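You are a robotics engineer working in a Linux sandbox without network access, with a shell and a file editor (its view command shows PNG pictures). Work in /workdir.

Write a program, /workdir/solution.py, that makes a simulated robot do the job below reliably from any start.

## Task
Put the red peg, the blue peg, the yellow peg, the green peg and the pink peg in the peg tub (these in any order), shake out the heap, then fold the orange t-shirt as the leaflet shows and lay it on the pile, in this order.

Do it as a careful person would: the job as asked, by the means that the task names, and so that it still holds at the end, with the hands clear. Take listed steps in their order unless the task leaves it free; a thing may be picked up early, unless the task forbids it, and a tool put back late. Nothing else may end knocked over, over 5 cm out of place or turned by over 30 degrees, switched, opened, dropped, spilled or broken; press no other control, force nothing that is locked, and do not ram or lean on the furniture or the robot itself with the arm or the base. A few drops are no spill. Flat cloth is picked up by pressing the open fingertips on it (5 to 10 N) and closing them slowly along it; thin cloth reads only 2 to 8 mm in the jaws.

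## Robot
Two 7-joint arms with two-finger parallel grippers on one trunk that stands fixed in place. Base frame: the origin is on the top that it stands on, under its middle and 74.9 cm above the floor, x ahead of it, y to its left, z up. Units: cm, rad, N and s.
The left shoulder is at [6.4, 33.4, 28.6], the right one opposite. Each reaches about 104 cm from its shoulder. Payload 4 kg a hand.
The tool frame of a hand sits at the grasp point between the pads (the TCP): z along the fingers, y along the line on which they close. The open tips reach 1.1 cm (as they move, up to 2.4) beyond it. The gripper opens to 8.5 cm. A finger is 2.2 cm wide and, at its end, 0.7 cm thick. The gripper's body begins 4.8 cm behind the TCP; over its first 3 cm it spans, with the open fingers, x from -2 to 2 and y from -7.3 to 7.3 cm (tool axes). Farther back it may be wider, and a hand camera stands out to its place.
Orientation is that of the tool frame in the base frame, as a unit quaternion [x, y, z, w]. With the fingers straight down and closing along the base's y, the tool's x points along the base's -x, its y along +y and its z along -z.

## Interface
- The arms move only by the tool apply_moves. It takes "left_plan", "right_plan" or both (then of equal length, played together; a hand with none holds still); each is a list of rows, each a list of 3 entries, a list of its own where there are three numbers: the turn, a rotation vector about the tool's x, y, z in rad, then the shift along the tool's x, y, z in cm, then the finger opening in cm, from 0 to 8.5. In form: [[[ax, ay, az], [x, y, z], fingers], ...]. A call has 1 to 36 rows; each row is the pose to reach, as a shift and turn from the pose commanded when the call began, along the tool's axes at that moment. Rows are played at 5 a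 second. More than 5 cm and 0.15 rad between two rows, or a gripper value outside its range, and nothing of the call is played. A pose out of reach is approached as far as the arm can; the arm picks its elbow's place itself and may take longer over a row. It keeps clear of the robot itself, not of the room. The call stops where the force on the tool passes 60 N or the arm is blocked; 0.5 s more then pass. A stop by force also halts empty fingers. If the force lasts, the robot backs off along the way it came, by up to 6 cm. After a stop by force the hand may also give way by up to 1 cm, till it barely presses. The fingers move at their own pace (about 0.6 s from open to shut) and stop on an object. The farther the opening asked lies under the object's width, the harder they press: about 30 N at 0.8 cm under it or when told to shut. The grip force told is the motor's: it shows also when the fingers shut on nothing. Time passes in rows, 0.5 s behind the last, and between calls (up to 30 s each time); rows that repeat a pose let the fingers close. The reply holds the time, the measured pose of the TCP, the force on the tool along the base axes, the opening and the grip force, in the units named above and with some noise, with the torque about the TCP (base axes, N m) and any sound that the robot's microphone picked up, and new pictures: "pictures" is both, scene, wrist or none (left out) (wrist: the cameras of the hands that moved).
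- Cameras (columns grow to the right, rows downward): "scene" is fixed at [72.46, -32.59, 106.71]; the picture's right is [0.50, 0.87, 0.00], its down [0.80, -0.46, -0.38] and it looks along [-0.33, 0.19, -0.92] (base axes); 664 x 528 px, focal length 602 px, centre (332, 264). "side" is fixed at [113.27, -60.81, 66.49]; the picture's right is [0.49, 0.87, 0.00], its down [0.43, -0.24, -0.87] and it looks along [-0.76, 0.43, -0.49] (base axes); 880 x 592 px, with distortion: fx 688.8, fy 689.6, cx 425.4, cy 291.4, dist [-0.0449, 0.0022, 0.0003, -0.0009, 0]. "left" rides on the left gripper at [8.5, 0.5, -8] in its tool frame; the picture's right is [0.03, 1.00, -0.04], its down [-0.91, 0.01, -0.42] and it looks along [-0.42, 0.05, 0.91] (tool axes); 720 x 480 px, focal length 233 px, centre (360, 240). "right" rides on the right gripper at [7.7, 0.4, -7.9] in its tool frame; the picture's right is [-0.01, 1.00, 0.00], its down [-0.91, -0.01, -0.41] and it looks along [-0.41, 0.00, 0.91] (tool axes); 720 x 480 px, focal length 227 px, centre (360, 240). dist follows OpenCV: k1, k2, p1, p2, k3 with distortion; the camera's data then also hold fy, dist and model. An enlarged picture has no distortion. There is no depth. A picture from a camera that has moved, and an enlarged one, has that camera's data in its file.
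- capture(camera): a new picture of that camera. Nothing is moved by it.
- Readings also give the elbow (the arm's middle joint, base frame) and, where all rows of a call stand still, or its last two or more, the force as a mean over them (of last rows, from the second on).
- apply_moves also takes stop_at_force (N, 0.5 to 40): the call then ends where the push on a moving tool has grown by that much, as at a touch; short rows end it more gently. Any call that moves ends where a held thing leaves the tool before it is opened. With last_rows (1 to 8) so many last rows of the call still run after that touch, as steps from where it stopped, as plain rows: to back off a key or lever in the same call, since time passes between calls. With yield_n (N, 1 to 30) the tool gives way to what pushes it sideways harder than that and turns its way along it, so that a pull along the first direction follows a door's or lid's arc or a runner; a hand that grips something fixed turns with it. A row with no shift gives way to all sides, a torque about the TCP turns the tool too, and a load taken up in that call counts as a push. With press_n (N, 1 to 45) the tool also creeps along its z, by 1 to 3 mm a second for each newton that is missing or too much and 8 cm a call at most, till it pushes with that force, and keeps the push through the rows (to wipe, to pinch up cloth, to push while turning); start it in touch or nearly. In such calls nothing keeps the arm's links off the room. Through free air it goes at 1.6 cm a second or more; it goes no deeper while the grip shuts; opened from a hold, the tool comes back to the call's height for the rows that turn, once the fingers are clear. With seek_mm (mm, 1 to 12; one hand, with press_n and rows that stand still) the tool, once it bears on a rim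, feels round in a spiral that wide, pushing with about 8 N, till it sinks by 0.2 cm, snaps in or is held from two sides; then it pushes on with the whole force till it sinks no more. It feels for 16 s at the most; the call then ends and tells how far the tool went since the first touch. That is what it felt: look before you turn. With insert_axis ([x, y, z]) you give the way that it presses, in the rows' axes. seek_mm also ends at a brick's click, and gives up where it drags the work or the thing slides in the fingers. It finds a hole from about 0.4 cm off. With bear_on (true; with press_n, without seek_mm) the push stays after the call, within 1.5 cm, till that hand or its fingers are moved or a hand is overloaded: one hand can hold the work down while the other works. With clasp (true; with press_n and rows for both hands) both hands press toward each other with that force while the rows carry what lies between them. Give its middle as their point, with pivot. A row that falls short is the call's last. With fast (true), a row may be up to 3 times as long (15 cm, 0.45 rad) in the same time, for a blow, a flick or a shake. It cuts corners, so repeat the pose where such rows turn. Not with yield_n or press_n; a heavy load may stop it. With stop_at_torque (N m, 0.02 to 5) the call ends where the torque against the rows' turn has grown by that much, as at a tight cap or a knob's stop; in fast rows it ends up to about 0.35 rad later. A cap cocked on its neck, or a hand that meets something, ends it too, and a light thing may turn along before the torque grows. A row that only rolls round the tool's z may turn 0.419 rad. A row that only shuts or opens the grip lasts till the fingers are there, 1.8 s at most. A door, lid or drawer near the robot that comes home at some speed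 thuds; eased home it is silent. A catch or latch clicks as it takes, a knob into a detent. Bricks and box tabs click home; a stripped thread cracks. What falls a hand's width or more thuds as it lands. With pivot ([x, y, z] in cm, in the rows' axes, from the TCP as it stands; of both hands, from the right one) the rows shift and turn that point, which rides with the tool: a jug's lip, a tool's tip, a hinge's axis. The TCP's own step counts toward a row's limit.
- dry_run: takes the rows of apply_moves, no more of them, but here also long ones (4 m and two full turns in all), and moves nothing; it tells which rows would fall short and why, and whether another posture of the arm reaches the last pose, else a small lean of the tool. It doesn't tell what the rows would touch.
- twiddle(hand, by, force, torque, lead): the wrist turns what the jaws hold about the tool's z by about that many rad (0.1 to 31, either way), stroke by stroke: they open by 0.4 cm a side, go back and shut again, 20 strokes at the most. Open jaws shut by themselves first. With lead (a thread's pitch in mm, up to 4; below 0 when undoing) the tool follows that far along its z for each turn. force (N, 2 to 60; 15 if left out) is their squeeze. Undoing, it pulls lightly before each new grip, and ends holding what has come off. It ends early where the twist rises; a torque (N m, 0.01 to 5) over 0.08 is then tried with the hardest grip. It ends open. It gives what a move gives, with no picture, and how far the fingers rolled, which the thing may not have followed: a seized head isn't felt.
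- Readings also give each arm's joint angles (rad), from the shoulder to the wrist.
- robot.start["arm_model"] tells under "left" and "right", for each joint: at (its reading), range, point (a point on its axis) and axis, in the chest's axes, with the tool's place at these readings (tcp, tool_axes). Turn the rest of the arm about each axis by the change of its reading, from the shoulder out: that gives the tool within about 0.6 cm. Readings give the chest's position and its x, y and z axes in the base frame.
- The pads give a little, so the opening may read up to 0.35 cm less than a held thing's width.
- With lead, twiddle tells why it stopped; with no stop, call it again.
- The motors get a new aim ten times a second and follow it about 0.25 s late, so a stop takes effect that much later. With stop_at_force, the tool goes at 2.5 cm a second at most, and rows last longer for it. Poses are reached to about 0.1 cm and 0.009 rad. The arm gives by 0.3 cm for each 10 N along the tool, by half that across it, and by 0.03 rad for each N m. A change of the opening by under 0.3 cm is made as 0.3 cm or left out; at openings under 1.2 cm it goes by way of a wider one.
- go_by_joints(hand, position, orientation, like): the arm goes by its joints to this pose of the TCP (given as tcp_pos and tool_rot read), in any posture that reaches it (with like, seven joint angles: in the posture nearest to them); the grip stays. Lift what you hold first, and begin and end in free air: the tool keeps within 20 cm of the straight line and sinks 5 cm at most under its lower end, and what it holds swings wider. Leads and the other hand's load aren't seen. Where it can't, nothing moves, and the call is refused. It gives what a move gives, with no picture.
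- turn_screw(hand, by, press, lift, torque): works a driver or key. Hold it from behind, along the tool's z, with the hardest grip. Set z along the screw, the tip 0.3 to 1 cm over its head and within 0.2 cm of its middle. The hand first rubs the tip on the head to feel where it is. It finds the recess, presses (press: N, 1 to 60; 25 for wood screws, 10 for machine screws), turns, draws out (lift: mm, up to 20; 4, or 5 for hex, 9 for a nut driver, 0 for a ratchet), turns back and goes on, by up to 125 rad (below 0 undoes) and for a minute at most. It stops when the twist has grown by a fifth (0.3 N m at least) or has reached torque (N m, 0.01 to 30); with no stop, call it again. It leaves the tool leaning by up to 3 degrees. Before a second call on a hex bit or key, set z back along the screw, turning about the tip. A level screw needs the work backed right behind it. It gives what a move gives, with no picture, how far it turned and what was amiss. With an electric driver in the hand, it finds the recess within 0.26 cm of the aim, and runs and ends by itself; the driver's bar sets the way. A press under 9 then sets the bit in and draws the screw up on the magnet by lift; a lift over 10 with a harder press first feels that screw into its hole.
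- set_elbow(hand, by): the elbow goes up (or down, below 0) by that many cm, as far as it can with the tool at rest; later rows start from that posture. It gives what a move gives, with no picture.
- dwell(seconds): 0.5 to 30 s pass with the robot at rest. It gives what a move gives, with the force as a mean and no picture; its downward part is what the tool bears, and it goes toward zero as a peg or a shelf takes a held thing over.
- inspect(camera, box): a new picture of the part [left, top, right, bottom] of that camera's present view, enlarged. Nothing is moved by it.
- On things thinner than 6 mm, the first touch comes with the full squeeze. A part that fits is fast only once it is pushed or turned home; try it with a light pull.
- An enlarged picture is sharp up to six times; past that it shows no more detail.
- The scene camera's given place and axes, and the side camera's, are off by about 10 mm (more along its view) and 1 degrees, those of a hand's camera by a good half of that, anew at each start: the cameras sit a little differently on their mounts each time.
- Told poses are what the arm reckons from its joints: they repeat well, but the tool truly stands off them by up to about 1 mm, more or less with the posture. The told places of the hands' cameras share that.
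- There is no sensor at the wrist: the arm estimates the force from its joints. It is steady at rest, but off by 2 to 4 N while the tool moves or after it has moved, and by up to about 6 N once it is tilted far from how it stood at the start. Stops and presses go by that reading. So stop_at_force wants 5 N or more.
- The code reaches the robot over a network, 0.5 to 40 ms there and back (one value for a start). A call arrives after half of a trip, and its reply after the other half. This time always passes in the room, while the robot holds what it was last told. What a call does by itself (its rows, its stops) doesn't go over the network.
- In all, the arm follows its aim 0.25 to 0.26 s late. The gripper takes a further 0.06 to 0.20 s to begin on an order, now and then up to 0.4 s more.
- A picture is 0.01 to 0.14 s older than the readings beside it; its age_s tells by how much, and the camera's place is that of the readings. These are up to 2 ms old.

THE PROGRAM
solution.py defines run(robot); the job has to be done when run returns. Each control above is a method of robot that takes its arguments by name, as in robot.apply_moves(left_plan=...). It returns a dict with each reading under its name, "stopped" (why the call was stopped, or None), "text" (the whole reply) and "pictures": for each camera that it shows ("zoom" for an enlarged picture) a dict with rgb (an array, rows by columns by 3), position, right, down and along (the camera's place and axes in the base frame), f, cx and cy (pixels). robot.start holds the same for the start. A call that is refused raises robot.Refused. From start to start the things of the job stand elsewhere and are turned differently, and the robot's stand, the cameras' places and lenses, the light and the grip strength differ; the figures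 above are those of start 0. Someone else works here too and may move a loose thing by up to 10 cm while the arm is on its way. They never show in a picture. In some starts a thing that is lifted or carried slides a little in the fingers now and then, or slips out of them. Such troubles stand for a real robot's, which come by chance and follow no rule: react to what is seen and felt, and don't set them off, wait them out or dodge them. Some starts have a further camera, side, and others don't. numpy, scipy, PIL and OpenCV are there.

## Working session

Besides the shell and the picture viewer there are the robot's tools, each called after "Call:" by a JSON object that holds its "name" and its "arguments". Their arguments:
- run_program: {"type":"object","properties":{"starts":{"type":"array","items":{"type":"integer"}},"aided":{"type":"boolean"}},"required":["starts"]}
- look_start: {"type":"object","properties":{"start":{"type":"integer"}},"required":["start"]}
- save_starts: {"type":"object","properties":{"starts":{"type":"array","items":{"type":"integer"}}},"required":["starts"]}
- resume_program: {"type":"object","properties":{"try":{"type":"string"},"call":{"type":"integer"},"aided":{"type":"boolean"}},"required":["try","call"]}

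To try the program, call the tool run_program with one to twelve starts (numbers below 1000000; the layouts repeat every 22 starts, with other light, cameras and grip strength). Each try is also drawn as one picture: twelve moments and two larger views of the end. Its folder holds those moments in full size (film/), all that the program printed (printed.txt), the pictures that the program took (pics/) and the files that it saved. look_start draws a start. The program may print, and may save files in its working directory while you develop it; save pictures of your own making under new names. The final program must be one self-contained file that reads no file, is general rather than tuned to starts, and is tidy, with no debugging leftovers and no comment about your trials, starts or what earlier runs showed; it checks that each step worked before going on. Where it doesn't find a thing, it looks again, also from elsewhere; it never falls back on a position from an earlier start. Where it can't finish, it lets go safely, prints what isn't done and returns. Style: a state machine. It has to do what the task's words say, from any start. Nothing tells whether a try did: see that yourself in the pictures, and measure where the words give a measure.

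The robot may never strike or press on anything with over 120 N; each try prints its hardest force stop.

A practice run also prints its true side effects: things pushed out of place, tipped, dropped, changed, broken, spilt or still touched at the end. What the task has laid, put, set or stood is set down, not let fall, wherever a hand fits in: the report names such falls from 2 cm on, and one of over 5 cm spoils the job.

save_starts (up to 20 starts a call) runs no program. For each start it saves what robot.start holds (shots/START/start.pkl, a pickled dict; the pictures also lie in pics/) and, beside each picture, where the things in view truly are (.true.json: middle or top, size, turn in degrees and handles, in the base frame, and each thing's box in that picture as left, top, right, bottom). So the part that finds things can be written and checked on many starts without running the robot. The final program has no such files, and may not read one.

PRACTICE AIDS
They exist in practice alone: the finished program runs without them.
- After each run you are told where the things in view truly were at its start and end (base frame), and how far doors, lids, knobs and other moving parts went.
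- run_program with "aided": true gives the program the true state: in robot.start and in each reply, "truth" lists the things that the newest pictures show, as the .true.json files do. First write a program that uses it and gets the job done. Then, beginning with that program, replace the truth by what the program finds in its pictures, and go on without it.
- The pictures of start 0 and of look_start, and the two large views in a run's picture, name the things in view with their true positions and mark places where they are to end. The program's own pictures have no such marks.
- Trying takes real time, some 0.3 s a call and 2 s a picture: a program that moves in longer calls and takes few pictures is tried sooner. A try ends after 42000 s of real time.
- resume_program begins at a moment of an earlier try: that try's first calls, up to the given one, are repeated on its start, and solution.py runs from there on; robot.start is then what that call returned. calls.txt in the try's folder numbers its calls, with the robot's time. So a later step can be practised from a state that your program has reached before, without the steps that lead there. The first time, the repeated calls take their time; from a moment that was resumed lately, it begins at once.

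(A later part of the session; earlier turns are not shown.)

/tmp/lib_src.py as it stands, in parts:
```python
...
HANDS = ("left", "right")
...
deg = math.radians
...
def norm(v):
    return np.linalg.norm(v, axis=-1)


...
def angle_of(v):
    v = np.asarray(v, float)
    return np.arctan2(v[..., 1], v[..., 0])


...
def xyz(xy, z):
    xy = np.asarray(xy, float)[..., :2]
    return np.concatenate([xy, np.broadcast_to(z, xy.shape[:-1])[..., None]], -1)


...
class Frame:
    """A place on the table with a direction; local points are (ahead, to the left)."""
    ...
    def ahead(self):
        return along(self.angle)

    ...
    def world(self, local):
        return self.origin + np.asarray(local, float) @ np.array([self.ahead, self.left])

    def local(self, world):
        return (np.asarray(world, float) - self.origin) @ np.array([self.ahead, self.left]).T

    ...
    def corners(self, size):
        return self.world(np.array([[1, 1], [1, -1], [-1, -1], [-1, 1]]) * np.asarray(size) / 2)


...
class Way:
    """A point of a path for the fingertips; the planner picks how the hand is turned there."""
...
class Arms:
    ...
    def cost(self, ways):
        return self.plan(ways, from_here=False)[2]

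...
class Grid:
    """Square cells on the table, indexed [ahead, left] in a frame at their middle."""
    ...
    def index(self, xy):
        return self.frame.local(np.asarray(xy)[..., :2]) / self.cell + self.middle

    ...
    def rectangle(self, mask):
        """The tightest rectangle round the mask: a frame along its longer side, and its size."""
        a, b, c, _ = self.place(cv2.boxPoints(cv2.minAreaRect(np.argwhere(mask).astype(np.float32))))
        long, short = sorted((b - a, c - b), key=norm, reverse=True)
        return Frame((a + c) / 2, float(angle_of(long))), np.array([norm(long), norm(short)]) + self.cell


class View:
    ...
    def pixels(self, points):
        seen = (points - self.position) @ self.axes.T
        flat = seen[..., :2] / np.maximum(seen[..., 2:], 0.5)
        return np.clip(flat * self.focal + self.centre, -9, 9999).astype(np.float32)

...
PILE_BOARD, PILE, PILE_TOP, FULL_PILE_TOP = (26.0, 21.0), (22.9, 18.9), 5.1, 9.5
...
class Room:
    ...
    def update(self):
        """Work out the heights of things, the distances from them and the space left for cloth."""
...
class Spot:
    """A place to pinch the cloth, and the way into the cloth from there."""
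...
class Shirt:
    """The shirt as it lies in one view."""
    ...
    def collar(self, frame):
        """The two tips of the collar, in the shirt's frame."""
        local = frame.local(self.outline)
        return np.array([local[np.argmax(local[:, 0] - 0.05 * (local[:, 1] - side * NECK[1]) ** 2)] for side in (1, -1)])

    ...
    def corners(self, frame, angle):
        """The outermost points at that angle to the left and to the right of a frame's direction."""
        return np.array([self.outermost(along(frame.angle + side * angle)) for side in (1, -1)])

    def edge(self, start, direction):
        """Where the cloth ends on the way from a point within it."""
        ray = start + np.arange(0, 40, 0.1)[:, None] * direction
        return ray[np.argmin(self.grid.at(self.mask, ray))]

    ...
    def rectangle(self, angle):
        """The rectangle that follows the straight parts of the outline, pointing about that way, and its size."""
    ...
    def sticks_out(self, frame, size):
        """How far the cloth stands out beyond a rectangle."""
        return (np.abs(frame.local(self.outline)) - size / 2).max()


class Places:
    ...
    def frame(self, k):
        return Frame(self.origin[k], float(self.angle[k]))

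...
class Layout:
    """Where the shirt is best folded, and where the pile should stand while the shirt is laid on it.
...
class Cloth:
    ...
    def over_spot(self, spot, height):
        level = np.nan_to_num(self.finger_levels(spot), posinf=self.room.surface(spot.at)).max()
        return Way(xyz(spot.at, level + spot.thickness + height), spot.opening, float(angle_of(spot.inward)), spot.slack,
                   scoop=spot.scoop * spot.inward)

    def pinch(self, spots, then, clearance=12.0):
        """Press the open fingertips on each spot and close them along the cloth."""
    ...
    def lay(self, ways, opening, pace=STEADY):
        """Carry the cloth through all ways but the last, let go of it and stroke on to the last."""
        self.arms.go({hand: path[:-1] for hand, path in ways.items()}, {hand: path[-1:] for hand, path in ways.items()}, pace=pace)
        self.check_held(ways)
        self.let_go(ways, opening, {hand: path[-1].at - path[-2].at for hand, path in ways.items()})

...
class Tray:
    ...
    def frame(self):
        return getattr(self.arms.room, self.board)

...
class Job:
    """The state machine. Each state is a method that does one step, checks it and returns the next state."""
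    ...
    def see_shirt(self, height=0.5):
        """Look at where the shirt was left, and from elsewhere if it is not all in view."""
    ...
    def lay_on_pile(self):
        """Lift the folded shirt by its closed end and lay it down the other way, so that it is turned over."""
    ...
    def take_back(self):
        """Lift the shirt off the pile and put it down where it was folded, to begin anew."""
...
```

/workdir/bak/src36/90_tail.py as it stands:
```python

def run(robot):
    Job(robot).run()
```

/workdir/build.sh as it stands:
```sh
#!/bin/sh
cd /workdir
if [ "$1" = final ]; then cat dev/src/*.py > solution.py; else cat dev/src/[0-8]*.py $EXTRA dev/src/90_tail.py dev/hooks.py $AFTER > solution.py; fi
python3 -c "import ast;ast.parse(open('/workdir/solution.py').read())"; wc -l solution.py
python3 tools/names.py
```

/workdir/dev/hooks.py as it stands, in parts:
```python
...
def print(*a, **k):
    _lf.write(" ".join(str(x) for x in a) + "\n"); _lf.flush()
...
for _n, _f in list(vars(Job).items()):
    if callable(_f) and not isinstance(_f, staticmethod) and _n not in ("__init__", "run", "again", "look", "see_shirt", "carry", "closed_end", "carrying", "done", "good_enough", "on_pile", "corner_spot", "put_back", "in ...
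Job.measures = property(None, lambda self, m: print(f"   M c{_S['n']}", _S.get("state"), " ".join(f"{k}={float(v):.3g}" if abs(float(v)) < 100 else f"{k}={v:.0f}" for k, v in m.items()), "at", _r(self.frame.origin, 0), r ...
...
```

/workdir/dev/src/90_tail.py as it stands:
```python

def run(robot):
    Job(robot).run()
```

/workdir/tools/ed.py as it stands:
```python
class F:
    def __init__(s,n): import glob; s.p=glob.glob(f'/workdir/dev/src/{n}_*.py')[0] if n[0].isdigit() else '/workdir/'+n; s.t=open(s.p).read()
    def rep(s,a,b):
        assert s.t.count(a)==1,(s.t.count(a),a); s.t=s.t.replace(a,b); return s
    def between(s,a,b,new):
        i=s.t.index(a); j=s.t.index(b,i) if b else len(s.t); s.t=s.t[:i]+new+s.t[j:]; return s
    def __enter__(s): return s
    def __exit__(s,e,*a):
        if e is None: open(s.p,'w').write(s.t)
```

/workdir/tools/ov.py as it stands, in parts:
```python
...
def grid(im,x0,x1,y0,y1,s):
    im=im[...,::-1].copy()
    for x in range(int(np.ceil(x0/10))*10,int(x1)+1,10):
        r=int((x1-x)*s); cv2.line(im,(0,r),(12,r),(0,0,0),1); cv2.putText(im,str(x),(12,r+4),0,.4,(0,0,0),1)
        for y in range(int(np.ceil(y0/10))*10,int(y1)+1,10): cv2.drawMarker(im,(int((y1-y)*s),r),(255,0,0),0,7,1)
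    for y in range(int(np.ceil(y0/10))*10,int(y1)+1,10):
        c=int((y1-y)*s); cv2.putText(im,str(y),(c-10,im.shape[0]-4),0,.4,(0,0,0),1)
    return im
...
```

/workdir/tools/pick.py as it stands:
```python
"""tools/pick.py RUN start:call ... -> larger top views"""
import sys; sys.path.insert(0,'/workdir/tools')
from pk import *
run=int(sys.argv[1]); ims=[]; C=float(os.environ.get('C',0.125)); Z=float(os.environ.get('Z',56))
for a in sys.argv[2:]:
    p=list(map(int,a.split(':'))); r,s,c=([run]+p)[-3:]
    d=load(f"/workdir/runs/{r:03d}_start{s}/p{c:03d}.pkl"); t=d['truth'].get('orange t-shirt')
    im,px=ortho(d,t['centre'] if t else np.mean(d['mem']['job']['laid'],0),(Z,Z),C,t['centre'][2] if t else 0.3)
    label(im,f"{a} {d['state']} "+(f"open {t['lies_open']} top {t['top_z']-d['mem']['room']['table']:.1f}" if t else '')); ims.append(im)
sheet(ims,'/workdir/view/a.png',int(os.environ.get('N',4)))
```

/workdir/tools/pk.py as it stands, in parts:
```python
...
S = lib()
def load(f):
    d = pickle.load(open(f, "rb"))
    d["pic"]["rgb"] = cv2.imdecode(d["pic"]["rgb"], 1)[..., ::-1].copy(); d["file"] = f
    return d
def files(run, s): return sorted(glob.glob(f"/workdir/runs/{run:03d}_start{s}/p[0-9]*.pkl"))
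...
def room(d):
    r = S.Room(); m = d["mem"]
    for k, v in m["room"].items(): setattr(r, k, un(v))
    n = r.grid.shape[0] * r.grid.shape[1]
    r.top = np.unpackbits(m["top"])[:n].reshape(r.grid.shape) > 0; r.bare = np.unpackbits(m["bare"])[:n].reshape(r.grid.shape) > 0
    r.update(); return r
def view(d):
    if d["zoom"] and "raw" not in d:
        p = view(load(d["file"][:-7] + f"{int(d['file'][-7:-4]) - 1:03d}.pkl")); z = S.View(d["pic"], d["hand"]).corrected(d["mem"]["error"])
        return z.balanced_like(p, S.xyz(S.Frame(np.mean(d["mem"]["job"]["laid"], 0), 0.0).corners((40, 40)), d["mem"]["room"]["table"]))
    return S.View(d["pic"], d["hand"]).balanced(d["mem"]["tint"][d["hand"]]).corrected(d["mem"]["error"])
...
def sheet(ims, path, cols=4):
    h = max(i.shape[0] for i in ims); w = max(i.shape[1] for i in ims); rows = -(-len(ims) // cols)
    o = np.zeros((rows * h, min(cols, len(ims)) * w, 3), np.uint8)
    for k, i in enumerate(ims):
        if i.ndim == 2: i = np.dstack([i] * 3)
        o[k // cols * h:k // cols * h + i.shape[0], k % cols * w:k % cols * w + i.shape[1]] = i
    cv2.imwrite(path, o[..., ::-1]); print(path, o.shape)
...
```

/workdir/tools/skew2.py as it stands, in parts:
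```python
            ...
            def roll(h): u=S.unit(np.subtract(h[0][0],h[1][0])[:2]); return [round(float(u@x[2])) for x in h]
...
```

View /workdir/view/a.png

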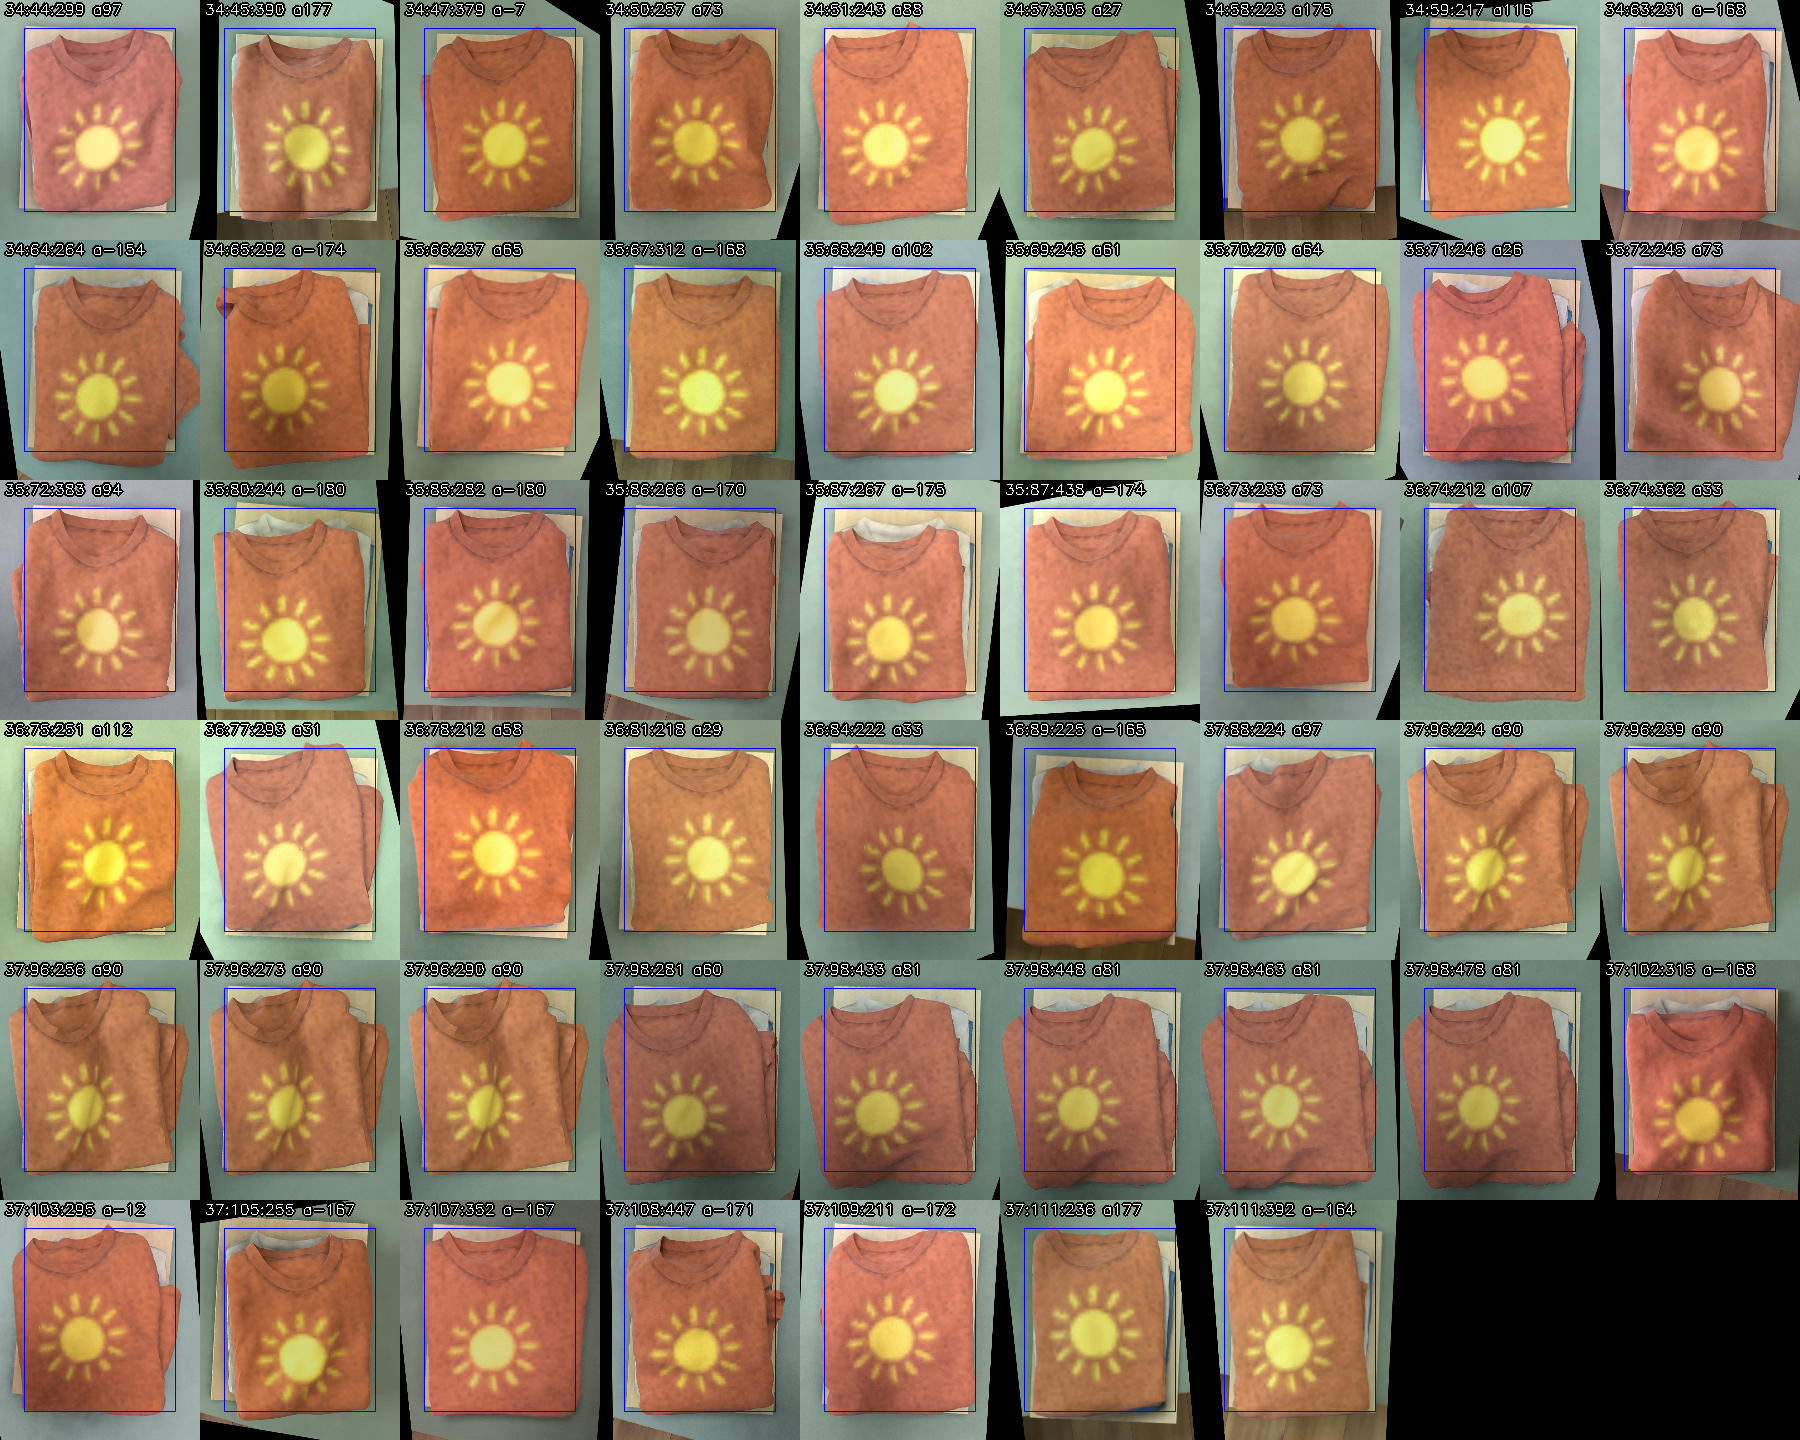

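```bash
cd /workdir && for r in 037_start96 037_start98 037_start103 037_start111 036_start77 036_start89 035_start72 035_start87; do echo $r $(grep -o "'table': [-0-9.a-z(]*" runs/$r/log.txt | tail -1 | cut -c1-28); awk '/^== /{on=($2=="take_back")} on' runs/$r/log.txt | grep -B1 'apply_m1 ' | grep -v '^--' | sed 's/\[[0-9]*s\] t=[0-9.]* apply_//' | cut -c1-90 | head -2; done; grep -n "PILE_TOP\|def surface\|def highest" dev/src/2*.py; sed -n '/^def find_pile/,/^def /p' dev/src/25_room.py
```

```text
037_start96 'table': np.float64(0.060966
   c226 m4 R[79.9,0,6.3] h0 l[25,-0] o5.07 F[1,1,-0] sw2
   c227 m1 R[79.9,1.6,6.2] h-0 l[25,-0] o0.61 F[1,1,1] sw1
037_start98 'table': np.float64(-0.01921
   c283 m4 R[74.3,-12.5,6.3] h-30 l[11,-6] o5.04 F[1,2,0] sw3
   c284 m1 R[75.1,-11.1,6.3] h-30 l[11,-6] o0.6 F[-1,0,0] sw2
037_start103 'table': np.float64(-0.36108
   c298 m4 R[77.6,0.4,6.2] h63 l[11,22] o4.96 F[1,1,0] sw3
   c299 m1 R[78.7,-0.4,5.8] h63 l[11,22] o0.03 F[0,1,2] sw3
037_start111 'table': np.float64(3.403565
   c238 m4 L[32.6,47.3,6.3] h87 l[-0,-0] o5.04 F[0,-0,3] sw9
   c239 m1 L[31.1,47.4,6.3] h87 l[-0,-0] o0.57 F[1,-1,5] sw9
036_start77 'table': np.float64(-0.01847
   c295 m4 R[75,-9.5,6.1] h-44 l[9,-9] o5.0 F[-1,0,1] sw0
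   c296 m1 R[75.9,-8.4,6.2] h-44 l[9,-9] o1.04 F[2,1,0] sw0
036_start89 'table': np.float64(0.011527
   c227 m4 L[33.1,47.5,6.4] h105 l[0,-0] o5.07 F[-1,1,1] sw2
   c228 m1 L[31.7,47.2,6.3] h105 l[-0,0] o1.35 F[0,2,4] sw2
035_start72 'table': np.float64(0.058913
   c247 m4 R[66.8,-7.2,6] h-17 l[12,-4] o5.04 F[1,-1,2] sw2
   c248 m1 R[67.4,-5.8,6.3] h-17 l[12,-4] o2.04 F[1,-1,2] sw2
035_start87 'table': np.float64(-0.19203
   c269 m4 L[51.6,24.1,6.1] h95 l[0,0] o4.96 F[-1,-1,2] sw2
   c270 m1 L[50.1,24,6.1] h95 l[0,0] o0.41 F[-0,-1,3] sw2
dev/src/25_room.py:4:PILE_BOARD, PILE, PILE_TOP, FULL_PILE_TOP = (26.0, 21.0), (22.9, 18.9), 5.1, 9.5
dev/src/25_room.py:121:            self.heights[grid.box(pile, PILE)] = FULL_PILE_TOP
dev/src/25_room.py:140:    def surface(self, xy):
dev/src/25_room.py:142:        tops = ((self.board, PEG_BOARD, BOARD_TOP), (self.pile, PILE_BOARD, BOARD_TOP), (self.pile, PILE, PILE_TOP))
dev/src/25_room.py:145:    def highest(self, xy, within):
dev/src/25_room.py:154:        tones = view.sample(xyz(grid.xy, room.table + PILE_TOP - 0.8))
def find_pile(view, room, near):
    """The pile's frame, pointing to its collar; None if it does not show."""
    def cream_patches(grid):
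        tones = view.sample(xyz(grid.xy, room.table + PILE_TOP - 0.8))
        cream = is_pale(tones) & (tones[..., 2] > -0.25) & room.grid.at(room.inland > -6, grid.xy)
        return tones, cream, grid.blobs(grid.opened(grid.closed(cream, 0.5), 3.0), 200)

    wide, fits = Grid(near, (90, 90), 0.5), []
    taken = wide.box(room.leaflet, LEAFLET) | wide.box(room.board, PEG_BOARD)
    for patch in cream_patches(wide)[2]:
        grid = Grid(Frame(wide.xy[patch].mean(0), 0.0), (44, 44), 0.25)
        tones, cream, _ = cream_patches(grid)
        cream &= norm(tones[..., :2] - np.nanmedian(tones[wide.at(patch, grid.xy)], 0)[:2]) < 0.06
        frame = grid.frame
        for turns in (np.arange(-90, 90, 6), np.arange(-4, 5)):
            frame, score = fit_rectangle(grid, cream, ~cream, np.subtract(PILE, 1.2), frame.angle + np.radians(turns))
        shade = cv2.morphologyEx(cv2.GaussianBlur(np.nan_to_num(tones[..., 2]), (0, 0), 1.5), cv2.MORPH_BLACKHAT,
                                 np.ones((17, 17), np.uint8))
        if score > 0.75 and wide.area(patch) < 750 and wide.area(patch & taken) < 100:
            fits.append((score, max((replace(frame, angle=frame.angle + a) for a in (0, math.pi)),
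                                    key=lambda f: shade[grid.box(replace(f, origin=f.world((6.5, 0))), (7, 11))].mean())))
    return max(fits, key=lambda fit: fit[0], default=(0, None))[1]


def find_tub(view, room):
```

```bash
cd /workdir && python3 - <<'E'
import sys; sys.path.insert(0,'tools')
from pk import *
ims=[]
for f in ('037_start96/p210','037_start111/p220','037_start96/p223','037_start103/p294'):
    d=load(f'runs/{f}.pkl'); v=view(d); r=room(d); px=v.pixels(S.xyz(r.pile.corners((32,28)),r.table+3)); lo,hi=np.clip(px.min(0),0,None).astype(int),px.max(0).astype(int)
    im=v.rgb[lo[1]:hi[1],lo[0]:hi[0]]; ims.append(cv2.resize(im,None,fx=420/max(im.shape),fy=420/max(im.shape),interpolation=cv2.INTER_CUBIC))
    print({k:{a:b for a,b in t.items() if a in('centre','size','top_z','yaw')} for k,t in d['truth'].items() if 'cream' in k or 'orange' in k}, r.table)
sheet(ims,'view/a.png')
E
```

```text
{'orange t-shirt': {'centre': [59.1, -18.5, 1.3], 'top_z': 3.8}, 'folded cream t-shirt': {'centre': [80.3, 0.4, 4.0], 'size': [18.9, 22.9, 2.1], 'yaw': -1.0}} 0.060966665533527586
{'orange t-shirt': {'centre': [27.3, -7.6, 1.3], 'top_z': 4.0}, 'folded cream t-shirt': {'centre': [32.6, 47.3, 3.9], 'size': [18.9, 22.9, 2.1], 'yaw': 86.0}} 3.4035653056041504e-05
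{'orange t-shirt': {'centre': [79.7, -0.8, 6.3], 'top_z': 8.8}, 'folded cream t-shirt': {'centre': [80.3, 0.4, 4.0], 'size': [18.9, 22.9, 2.1], 'yaw': -1.0}} 0.060966665533527586
{'orange t-shirt': {'centre': [76.5, 1.3, 5.9], 'top_z': 8.1}, 'folded cream t-shirt': {'centre': [78.4, 0.1, 3.5], 'size': [18.9, 22.9, 2.1], 'yaw': -102.0}} -0.36108711516505176
view/a.png (379, 1680, 3)
```

View /workdir/view/a.png

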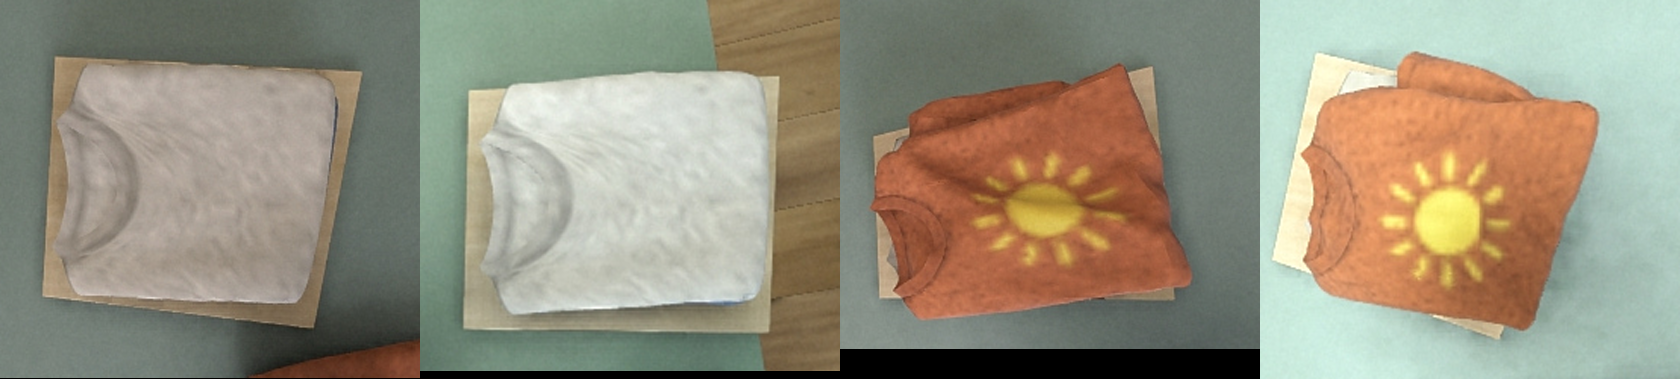

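```bash
cd /workdir && cat > /tmp/c.py <<'E'
import sys,math,re; sys.path.insert(0,'/workdir/tools')
from pk import *
E=[];ims=[]
def tips(self,frame):
    hull=cv2.convexHull(frame.local(self.outline).astype(np.float32))[:,0]
    edges=np.stack([hull,np.roll(hull,1,0)],1)
    return edges[np.argmax((edges[:,0,1]-edges[:,1,1]))]
for run in (34,35,36,37):
  for s in sorted(int(d.split('start')[1]) for d in glob.glob(f'/workdir/runs/{run:03d}_start*')):
    for f in files(run,s):
        d=pickle.load(open(f,'rb'))
        if d['zoom'] and d['state']=='check_pile':
            d=load(f); v=view(d); r=room(d); sh=S.Shirt(v,r,S.Grid(S.Frame(np.mean(d['mem']['job']['laid'],0),0.0),(64,64),0.125),6.3)
            fr=r.pile; t=tips(sh,fr); n=fr.local(d['truth']['orange t-shirt']['neck'][:2]); old=sh.collar(fr)
            E.append([n[1],t[:,1].mean()-n[1],old[:,1].mean()-n[1],S.norm(t[0]-t[1]),t[:,0].mean()-n[0],t[:,0].mean(),math.degrees(math.atan2(t[1,0]-t[0,0],t[0,1]-t[1,1]))]); 
            if abs(E[-1][1])>0.7 or abs(E[-1][3]-10.5)>1.5: print(run,s,f[-7:-4],np.round(E[-1],1))
E=np.array(E); print(E.mean(0).round(2),E.std(0).round(2),np.polyfit(E[:,0],E[:,6],1))
E
python3 /tmp/c.py
```

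```text
36 74 212 [ -0.9   1.1   3.9  17.4 -16.   -4.6 -17. ]
36 74 215 [-0.9 -1.6 -0.7 10.7 -1.7  9.7  1.4]
[ 1.14  0.08 -1.06 10.01  0.52 10.45  4.02] [1.89 0.35 2.19 1.07 2.33 2.2  6.38] [2.80803165 0.80575795]
```

```bash
cd /workdir && cat > tools/bed.py <<'E'
"""bed.py PKL STATE [python statements run before] -> dev/bed.py"""
import sys,pickle,base64,zlib
mem=pickle.load(open(sys.argv[1],'rb'))['mem']
open('/workdir/dev/bed.py','w').write(f'''

import base64, zlib
_MEM = pickle.loads(zlib.decompress(base64.b64decode("{base64.b64encode(zlib.compress(pickle.dumps(mem))).decode()}")))
def _un(v): return Frame(v[1], v[2]) if isinstance(v, tuple) and len(v) == 3 and isinstance(v[0], str) and v[0] == "F" else v
def run(robot):
    try:
        _S["job"] = job = Job(robot); r = job.room; n = r.grid.shape[0] * r.grid.shape[1]
        for k, v in _MEM["room"].items(): setattr(r, k, _un(v))
        r.top, r.bare = (np.unpackbits(_MEM[k])[:n].reshape(r.grid.shape) > 0 for k in ("top", "bare")); r.update()
        job.eyes.error, job.eyes.tint = _MEM["error"], _MEM["tint"]
        for k, v in _MEM["job"].items(): setattr(job, k, _un(v))
        job.layout = Layout(r, job.pile)
        {sys.argv[3] if len(sys.argv) > 3 else "pass"}
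        job.survey = job.fallback = job.{sys.argv[2]}
        job.run()
    except Exception:
        print(traceback.format_exc())
    print(f"END t={{_S['t']}} real={{time.time()-_t0:.0f}} cpu={{time.process_time():.0f}}")
''')
E
python3 - <<'E'
import sys; sys.path.insert(0,'tools')
from ed import F
with F('30') as f:
    f.rep('''    def sleeves(self, frame):''','''    def neckline(self, frame):
        """The same for the folded shirt, where they are the ends of the widest hollow ahead."""
        hull = cv2.convexHull(frame.local(self.outline).astype(np.float32))[:, 0].astype(float)
        widest = np.argmax(hull[:, 1] - np.roll(hull[:, 1], 1))
        return hull[[widest, widest - 1]]

    def sleeves(self, frame):''')
with F('70') as f:
    f.rep('5.0, thickness=1.0)','5.0, thickness=0.2)')
E
cat > dev/e19.py <<'E'

    def probe(self):
        pile, shirt = self.room.pile, self.see_shirt(PILE_TOP + 1.2)
        tips = shirt.neckline(pile)
        e = {f"{n}{v}": pile.local(shirt.edge(pile.world((v, 0)), s * pile.left))[1] for n, s in (("L", 1), ("R", -1)) for v in (-8, 0, 4, 7)}
        frame, size = shirt.rectangle(pile.angle)
        self.measures = dict(u=tips[:, 1].mean(), v=tips[:, 0].mean(), **e, out=shirt.sticks_out(frame, size), fill=shirt.area / shirt.grid.rectangle(shirt.mask)[1].prod())
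        return tips

    def shift_top(self, tips, by, lateral, depth, lift, inward):
        pile, cloth = self.room.pile, self.cloth
        side = np.sign(by)
        top = Frame(pile.world(tips.mean(0)), pile.angle + angle_of(tips[0] - tips[1]) - math.pi / 2)
        spot = Spot(top.world((-depth, side * lateral)), -top.ahead if inward == 0 else -side * top.left, 3.0, deg(30))
        level = self.room.table + PILE_TOP
        ways = [Way(xyz(spot.bite + share * by * pile.left + v * pile.ahead, level + z), 0.0, float(angle_of(spot.inward)), deg(45), deg(56), deg(48), rigid=5.0)
                for share, v, z in ((0.2, -lift ** 2 / 60, 0.8 + lift), (1.15, -lift ** 2 / 60, 0.8 + lift), (1, 0.2, 1.0))]
        ways.append(replace(ways[-1], at=ways[-1].at - xyz(2.5 * spot.inward, 0.0)))
        hand = min(HANDS, key=lambda h: self.arms.cost({h: [cloth.over_spot(spot, 0.0), *ways]}))
        cloth.pinch({hand: spot}, {hand: ways}, 15.0)
        cloth.lay({hand: ways}, 3.0, (1.5, 0.1))

    def trial(self):
        self.check_pile = None
        self.lay_on_pile()
        tips = self.probe()
        self.shift_top(tips, -tips[:, 1].mean(), 6.6, 1.8, 4.0, 0)
        self.probe()
E
sed -i 's/"see_tray", "tries")/"see_tray", "tries", "shift_top")/' dev/hooks.py
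python3 tools/bed.py runs/037_start96/p212.pkl trial && EXTRA=dev/e19.py AFTER=dev/bed.py ./build.sh
```

```text
2382 solution.py
undefined spot pt 657
unused ['Shirt.neckline']
```

Call:
{"name": "resume_program", "arguments": {"try": "037_start96", "call": 210, "aided": true}}

```text
start 96: the program ran to its end; ended at 432 s after 25 calls; force stops 0; side effects: wa pile board was pushed out of place; picture: runs/038_start96/film.png
truly, at the start (base frame, cm): red peg middle [23.0, -15.8, 1.5], turned 100.0 degrees; peg tub inside top [27.1, -3.7, 1.3], turned 6.0 degrees; blue peg middle [16.7, -19.8, 0.6], turned -81.0 degrees; yellow peg middle [33.8, -14.9, 1.5], turned 97.0 degrees; green peg middle [32.3, -28.1, 1.5], turned 32.0 degrees; pink peg middle [17.2, -29.5, 0.6], turned -76.0 degrees; orange t-shirt middle [64.5, 9.2, 3.1], its own corners (two of the hem, then the upper outer ends) [[66.7, 1.6, 0.1], [64.3, 8.5, 0.1], [73.1, 16.2, 0.1], [58.2, 2.2, 0.1]], the middle of its top edge [64.9, 17.9, 0.5], 21% lying open; folding leaflet middle [51.0, 32.4, 13.2], turned 0.0 degrees; peg tub middle [27.1, -3.7, 2.7], turned 6.0 degrees; peg board middle [28.2, -13.7, 0.4], turned 6.0 degrees
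truly, at the end (base frame, cm): red peg middle [22.5, -4.6, 1.9], turned 114.0 degrees; peg tub inside top [27.1, -3.8, 1.3], turned 6.0 degrees; blue peg middle [27.2, -4.0, 1.9], turned -86.0 degrees; yellow peg middle [30.5, -3.6, 1.9], turned 97.0 degrees; green peg middle [25.4, -3.4, 1.9], turned 88.0 degrees; pink peg middle [28.9, -3.5, 1.9], turned -83.0 degrees; orange t-shirt middle [80.7, -0.3, 6.5], its own corners (two of the hem, then the upper outer ends) [[76.2, 8.3, 5.9], [88.0, 7.3, 5.4], [89.6, 5.7, 6.8], [78.6, 0.2, 5.5]], the middle of its top edge [80.8, 10.9, 5.2], 29% lying open; folded cream t-shirt middle [80.3, 0.4, 4.0], turned -1.0 degrees; folded blue t-shirt middle [81.7, 0.3, 1.9], turned -3.0 degrees; pile board middle [80.8, 0.3, 0.4], turned -2.0 degrees
```

```bash
cd /workdir && sed -n '/== probe/,$p' runs/038_start96/log.txt | cut -c1-190; tail -3 runs/038_start96/calls.txt; ls runs/038_start96; Z=34 C=0.06 N=3 python3 tools/pick.py 38 $(grep inspect runs/038_start96/log.txt | tail -2 | sed 's/ *c\([0-9]*\).*/96:\1/')
```

```text
== probe t=413.5 c11
   c12 [1430s] t=417.4 apply_m15 L[41.8,43.8,36] h-45 l[-0,-0] o4.49 F[0,-2,2] sw1 R[68.4,3.8,33.5] h-15 l[27,28] o4.01 F[1,2,-1] sw7
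   c13 [1431s] t=417.4 capture
   c14 [1431s] t=417.4 inspect # open 0.3 top 8.8 own [[75.0, 8.0], [88.0, 7.0], [89.0, 6.0], [78.0, 0.0]] neck [77.0, 10.0, 5.0]
   M c14 probe u=3.35 v=11.2 L-8=9.5 L0=10.7 L4=11.1 L7=11.2 R-8=-9.3 R0=-10.1 R4=-10.6 R7=-10.6 out=1.21 fill=0.826 at [59.0, -19.0] 288 open 0.3
   c15 [1436s] t=421.3 apply_m11 L[83.6,10.6,10.5] h11 l[25,5] o2.99 F[-1,-1,0] sw4 R[42.1,-44,36.1] h-15 l[0,-0] o4.01 F[1,1,2] sw3
   c16 [1444s] t=422.7 apply_m4 L[83.5,10.9,5.3] h11 l[25,5] o2.99 F[-1,1,3] sw5
   c17 [1457s] t=423.9 apply_m1 L[83.5,9.8,5.3] h11 l[25,5] o0.2 F[-1,1,5] sw5
   c18 [1487s] t=426.5 apply_m10 L[87,10.1,5.8] h12 l[27,6] o0.2 F[-0,-1,2] sw3
   c19 [1499s] t=427.6 apply_m1 L[87,10.1,5.8] h12 l[27,6] o2.99 F[-0,-1,2] sw3
   c20 [1509s] t=428.7 apply_m2 L[86.5,12.5,5.9] h12 l[29,-2] o2.99 F[-0,-1,1] sw4
   c21 [1512s] t=429.6 apply_m2 L[86.4,12.6,12.8] h12 l[29,-2] o2.99 F[-0,-2,1] sw4
== probe t=429.6 c21
   c22 [1514s] t=431.6 apply_m6 L[68.4,-4.5,34.2] h15 l[27,-27] o4.01 F[1,-1,1] sw2
   c23 [1515s] t=431.6 capture
   c24 [1516s] t=431.6 inspect # open 0.29 top 9.1 own [[76.0, 8.0], [88.0, 7.0], [90.0, 6.0], [79.0, 0.0]] neck [81.0, 11.0, 5.0]
   M c24 probe u=-0.456 v=11.7 L-8=8.9 L0=9 L4=9.7 L7=9.2 R-8=-9.2 R0=-10.2 R4=-11.1 R7=-10.7 out=0.68 fill=0.858 at [59.0, -19.0] 288 open 0.29
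Not done: fold the t-shirt; lay it neatly on the pile
END t=431.6 real=1516 cpu=7
233 431.6 s apply_moves
234 431.6 s capture
235 431.6 s inspect
calls.txt
film
film.png
log.txt
p002.pkl
p003.pkl
p013.pkl
p014.pkl
p023.pkl
p024.pkl
pics
printed.txt
solution.py
/workdir/view/a.png (567, 1134, 3)
```

View /workdir/view/a.png

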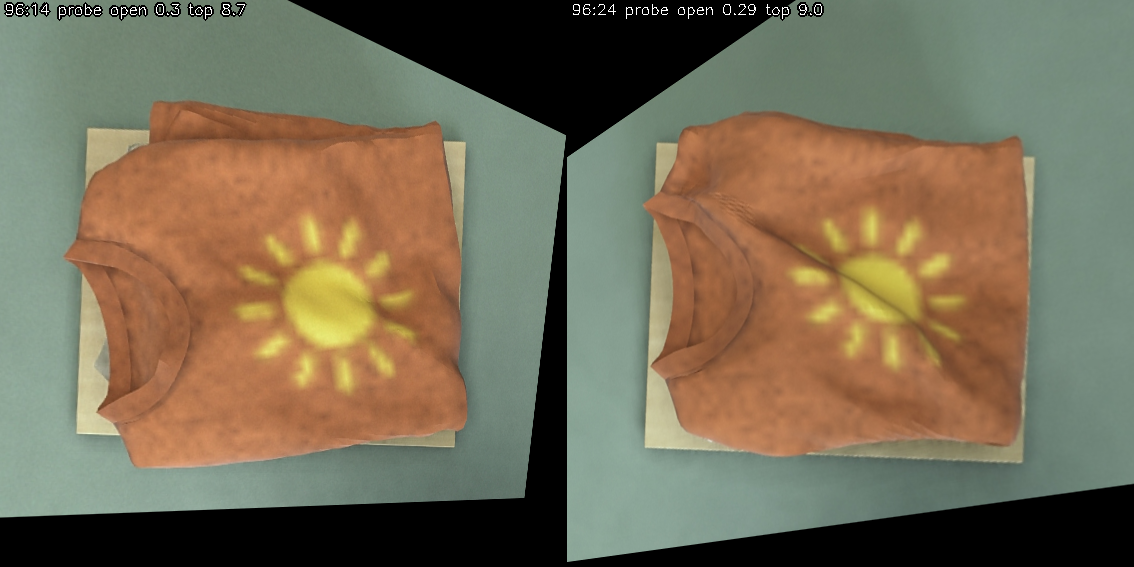

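```bash
cd /workdir && python3 - <<'E'
s=open('dev/e19.py').read()
s=s[:s.index("    def shift_top")]+'''    def shift_top(self, tips, by, lateral, lift):
        pile, cloth = self.room.pile, self.cloth
        top = Frame(pile.world(tips.mean(0)), pile.angle + angle_of(tips[0] - tips[1]) - math.pi / 2)
        spot = Spot(self.shirt.edge(top.world((-6, lateral)), top.ahead) - 0.9 * top.ahead, -top.ahead, 3.0, deg(30))
        level, by = self.room.table + PILE_TOP, pile.world(by) - pile.origin
        ways = [Way(xyz(spot.bite + share * by + v * pile.ahead, level + z), 0.0, float(angle_of(spot.inward)), deg(45), deg(56), deg(48), rigid=5.0)
                for share, v, z in ((0.2, -lift ** 2 / 60, 0.8 + lift), (1.05, -lift ** 2 / 60, 0.8 + lift), (1, 0.0, 1.0))]
        ways.append(replace(ways[-1], at=ways[-1].at - xyz(2.5 * spot.inward, 0.0)))
        hand = min(HANDS, key=lambda h: self.arms.cost({h: [cloth.over_spot(spot, 0.0), *ways]}))
        cloth.pinch({hand: spot}, {hand: ways}, 15.0)
        cloth.lay({hand: ways}, 3.0, (1.5, 0.1))

    def trial(self):
        tips = self.probe()
        self.shift_top(tips, (-1.1, -2.8), -6.6, 4.0)
        tips = self.probe()
        self.shift_top(tips, (1.5, 0), 3.0, 3.0)
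        self.probe()
        self.take_back()
        self.see_shirt()
'''
open('dev/e19.py','w').write(s)
E
python3 tools/bed.py runs/038_start96/p013.pkl trial && EXTRA=dev/e19.py AFTER=dev/bed.py ./build.sh; sed -n 221,224p runs/038_start96/calls.txt
```

```text
2383 solution.py
undefined spot pt 657
unused ['Shirt.neckline']
221 412.4 s apply_moves
222 413.5 s apply_moves
223 417.4 s apply_moves
224 417.4 s capture
```

Call:
{"name": "resume_program", "arguments": {"try": "038_start96", "call": 222, "aided": true}}

```text
start 96: the program ran to its end; ended at 464 s after 36 calls; force stops 0; side effects: wa pile board was pushed out of place; picture: runs/039_start96/film.png
truly, at the start (base frame, cm): red peg middle [23.0, -15.8, 1.5], turned 100.0 degrees; peg tub inside top [27.1, -3.7, 1.3], turned 6.0 degrees; blue peg middle [16.7, -19.8, 0.6], turned -81.0 degrees; yellow peg middle [33.8, -14.9, 1.5], turned 97.0 degrees; green peg middle [32.3, -28.1, 1.5], turned 32.0 degrees; pink peg middle [17.2, -29.5, 0.6], turned -76.0 degrees; orange t-shirt middle [64.5, 9.2, 3.1], its own corners (two of the hem, then the upper outer ends) [[66.7, 1.6, 0.1], [64.3, 8.5, 0.1], [73.1, 16.2, 0.1], [58.2, 2.2, 0.1]], the middle of its top edge [64.9, 17.9, 0.5], 21% lying open; folding leaflet middle [51.0, 32.4, 13.2], turned 0.0 degrees; peg tub middle [27.1, -3.7, 2.7], turned 6.0 degrees; peg board middle [28.2, -13.7, 0.4], turned 6.0 degrees
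truly, at the end (base frame, cm): red peg middle [22.5, -4.6, 1.9], turned 114.0 degrees; peg tub inside top [27.1, -3.8, 1.3], turned 6.0 degrees; blue peg middle [27.2, -4.0, 1.9], turned -86.0 degrees; yellow peg middle [30.5, -3.6, 1.9], turned 97.0 degrees; green peg middle [25.4, -3.4, 1.9], turned 88.0 degrees; pink peg middle [28.9, -3.5, 1.9], turned -83.0 degrees; orange t-shirt middle [59.2, -20.3, 3.2], its own corners (two of the hem, then the upper outer ends) [[57.2, -25.4, 0.2], [62.0, -20.9, 0.1], [66.5, -13.8, 0.1], [53.3, -22.2, 0.1]], the middle of its top edge [59.5, -17.9, 3.0], 18% lying open; folding leaflet middle [51.0, 32.4, 13.2], turned 0.0 degrees
```

```bash
cd /workdir && grep -v capture runs/039_start96/log.txt | cut -c1-150; Z=34 C=0.06 N=3 python3 tools/pick.py 39 $(grep inspect runs/039_start96/log.txt | head -3 | sed 's/ *c\([0-9]*\).*/96:\1/')
```

```text
== trial t=0 c0
== probe t=0 c0
   c1 [239s] t=418.3 apply_m15 L[41.8,43.8,36.1] h-45 l[0,0] o4.49 F[-1,-1,0] sw1 R[68.3,3.9,33.5] h-15 l[27,28] o4.01 F[1,2,0] sw7
   c3 [241s] t=418.3 inspect # open 0.3 top 8.8 own [[75.0, 8.0], [88.0, 7.0], [89.0, 6.0], [78.0, 0.0]] neck [77.0, 10.0, 5.0]
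   M c3 probe u=3.27 v=11.2 L-8=9.4 L0=10.7 L4=11.1 L7=11.2 R-8=-9.3 R0=-10.2 R4=-10.8 R7=-10.7 out=1.16 fill=0.823 at [59.0, -19.0] 288 open 0.3
   c4 [246s] t=422.9 apply_m11 L[83.6,10.7,10.3] h-3 l[25,-1] o2.99 F[-1,0,0] sw4 R[41.9,-44,36.2] h-15 l[0,-0] o4.01 F[2,1,1] sw3
   c5 [262s] t=425.0 apply_m4 L[83.6,10.6,5.3] h-3 l[25,-1] o2.99 F[0,1,3] sw5
   c6 [286s] t=426.3 apply_m1 L[83.6,9.4,5.3] h-3 l[25,-1] o0.2 F[-2,-0,4] sw4
   c7 [325s] t=428.9 apply_m9 L[86.5,8.8,5.8] h-3 l[28,-1] o0.2 F[-0,-0,2] sw4
   c8 [342s] t=430.0 apply_m1 L[86.5,8.8,5.8] h-3 l[28,-1] o2.99 F[0,-1,1] sw4
   c9 [355s] t=430.9 apply_m2 L[86,11.1,5.8] h-3 l[27,-10] o2.99 F[-0,-1,1] sw3
   c10 [362s] t=431.9 apply_m2 L[86,11.4,12.9] h-3 l[28,-10] o2.99 F[0,-1,-1] sw3
== probe t=431.9 c10
   c11 [363s] t=433.7 apply_m5 L[67.7,3.4,32.8] h-15 l[22,-10] o4.01 F[-0,-0,1] sw3
   c13 [365s] t=433.7 inspect # open 0.29 top 8.8 own [[76.0, 8.0], [88.0, 7.0], [89.0, 6.0], [78.0, 0.0]] neck [80.0, 10.0, 5.0]
   M c13 probe u=0.82 v=11.1 L-8=9.4 L0=9.9 L4=10.1 L7=9.7 R-8=-9.2 R0=-10.1 R4=-11 R7=-9.6 out=0.807 fill=0.857 at [59.0, -19.0] 288 open 0.29
   c14 [367s] t=435.9 apply_m6 L[76.3,9.3,10.4] h4 l[12,1] o2.99 F[-1,-0,1] sw4
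   c15 [381s] t=437.3 apply_m4 L[76.3,9.2,5.3] h4 l[12,1] o2.99 F[-2,-2,4] sw4
   c16 [402s] t=438.5 apply_m1 L[76.4,8.2,5.2] h4 l[13,1] o0.0 F[-2,-1,6] sw4
   c17 [425s] t=440.1 apply_m5 L[76.4,8.5,5.2] h4 l[12,0] o3.6 F[-1,-2,9] sw4
   c18 [450s] t=441.5 apply_m1 L[76.6,7.7,5.4] h5 l[13,1] o0.61 F[-2,2,16] sw4
   c19 [490s] t=443.3 apply_m6 L[76.2,9.9,5.2] h5 l[13,1] o0.2 F[-1,-0,5] sw5
   c20 [511s] t=444.4 apply_m1 L[76.2,9.9,5.1] h5 l[13,1] o2.99 F[-1,0,3] sw5
   c21 [530s] t=445.5 apply_m2 L[76,12.3,5.2] h5 l[15,-7] o2.99 F[-1,-2,0] sw4
   c22 [547s] t=446.4 apply_m2 L[75.9,12.4,12] h5 l[14,-7] o2.99 F[-1,-1,2] sw4
== probe t=446.4 c22
   c23 [552s] t=448.3 apply_m5 L[68.1,3.3,32.8] h-15 l[22,-10] o4.01 F[0,0,1] sw4
   c25 [553s] t=448.3 inspect # open 0.31 top 8.9 own [[76.0, 8.0], [88.0, 7.0], [89.0, 6.0], [78.0, 0.0]] neck [79.0, 12.0, 4.0]
   M c25 probe u=1.32 v=12.9 L-8=9.4 L0=9.8 L4=9.9 L7=10.4 R-8=-9.2 R0=-10 R4=-10.8 R7=-10.4 out=1.08 fill=0.847 at [59.0, -19.0] 288 open 0.31
== take_back t=448.3 c25
   plan worst 14.8 0.22s 
   c26 [557s] t=452.0 apply_m10 L[42.1,44.1,35.8] h-15 l[0,-0] o4.01 F[-1,-2,2] sw2 R[80.1,0.1,10.5] h15 l[24,7] o5.0 F[1,0,0] sw3
   c27 [574s] t=453.3 apply_m4 R[80,-0.2,5.4] h15 l[18,5] o5.0 F[1,2,3] sw2
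   c28 [616s] t=454.7 apply_m1 R[79.6,1.5,5.7] h15 l[18,4] o0.61 F[2,0,5] sw2
   c29 [717s] t=460.4 apply_m25 R[59.4,-19.5,5.7] h15 l[12,3] o0.41 F[1,1,2] sw5
   c30 [732s] t=461.6 apply_m1 R[59.5,-19.6,5.3] h15 l[12,3] o5.58 F[1,1,1] sw5
   c31 [743s] t=462.5 apply_m2 R[59.4,-19.6,12.8] h15 l[13,4] o5.58 F[0,1,1] sw5
   c32 [749s] t=464.4 apply_m6 R[51.2,-22,36.3] h15 l[0,-0] o4.05 F[1,1,0] sw4
   c34 [751s] t=464.4 inspect # open 0.18 top 9.2 own [[57.0, -25.0], [62.0, -21.0], [66.0, -14.0], [53.0, -22.0]] neck [60.0, -18.0, 3.0]
Not done: fold the t-shirt; lay it neatly on the pile
END t=464.4 real=751 cpu=6
/workdir/view/a.png (567, 1701, 3)
```

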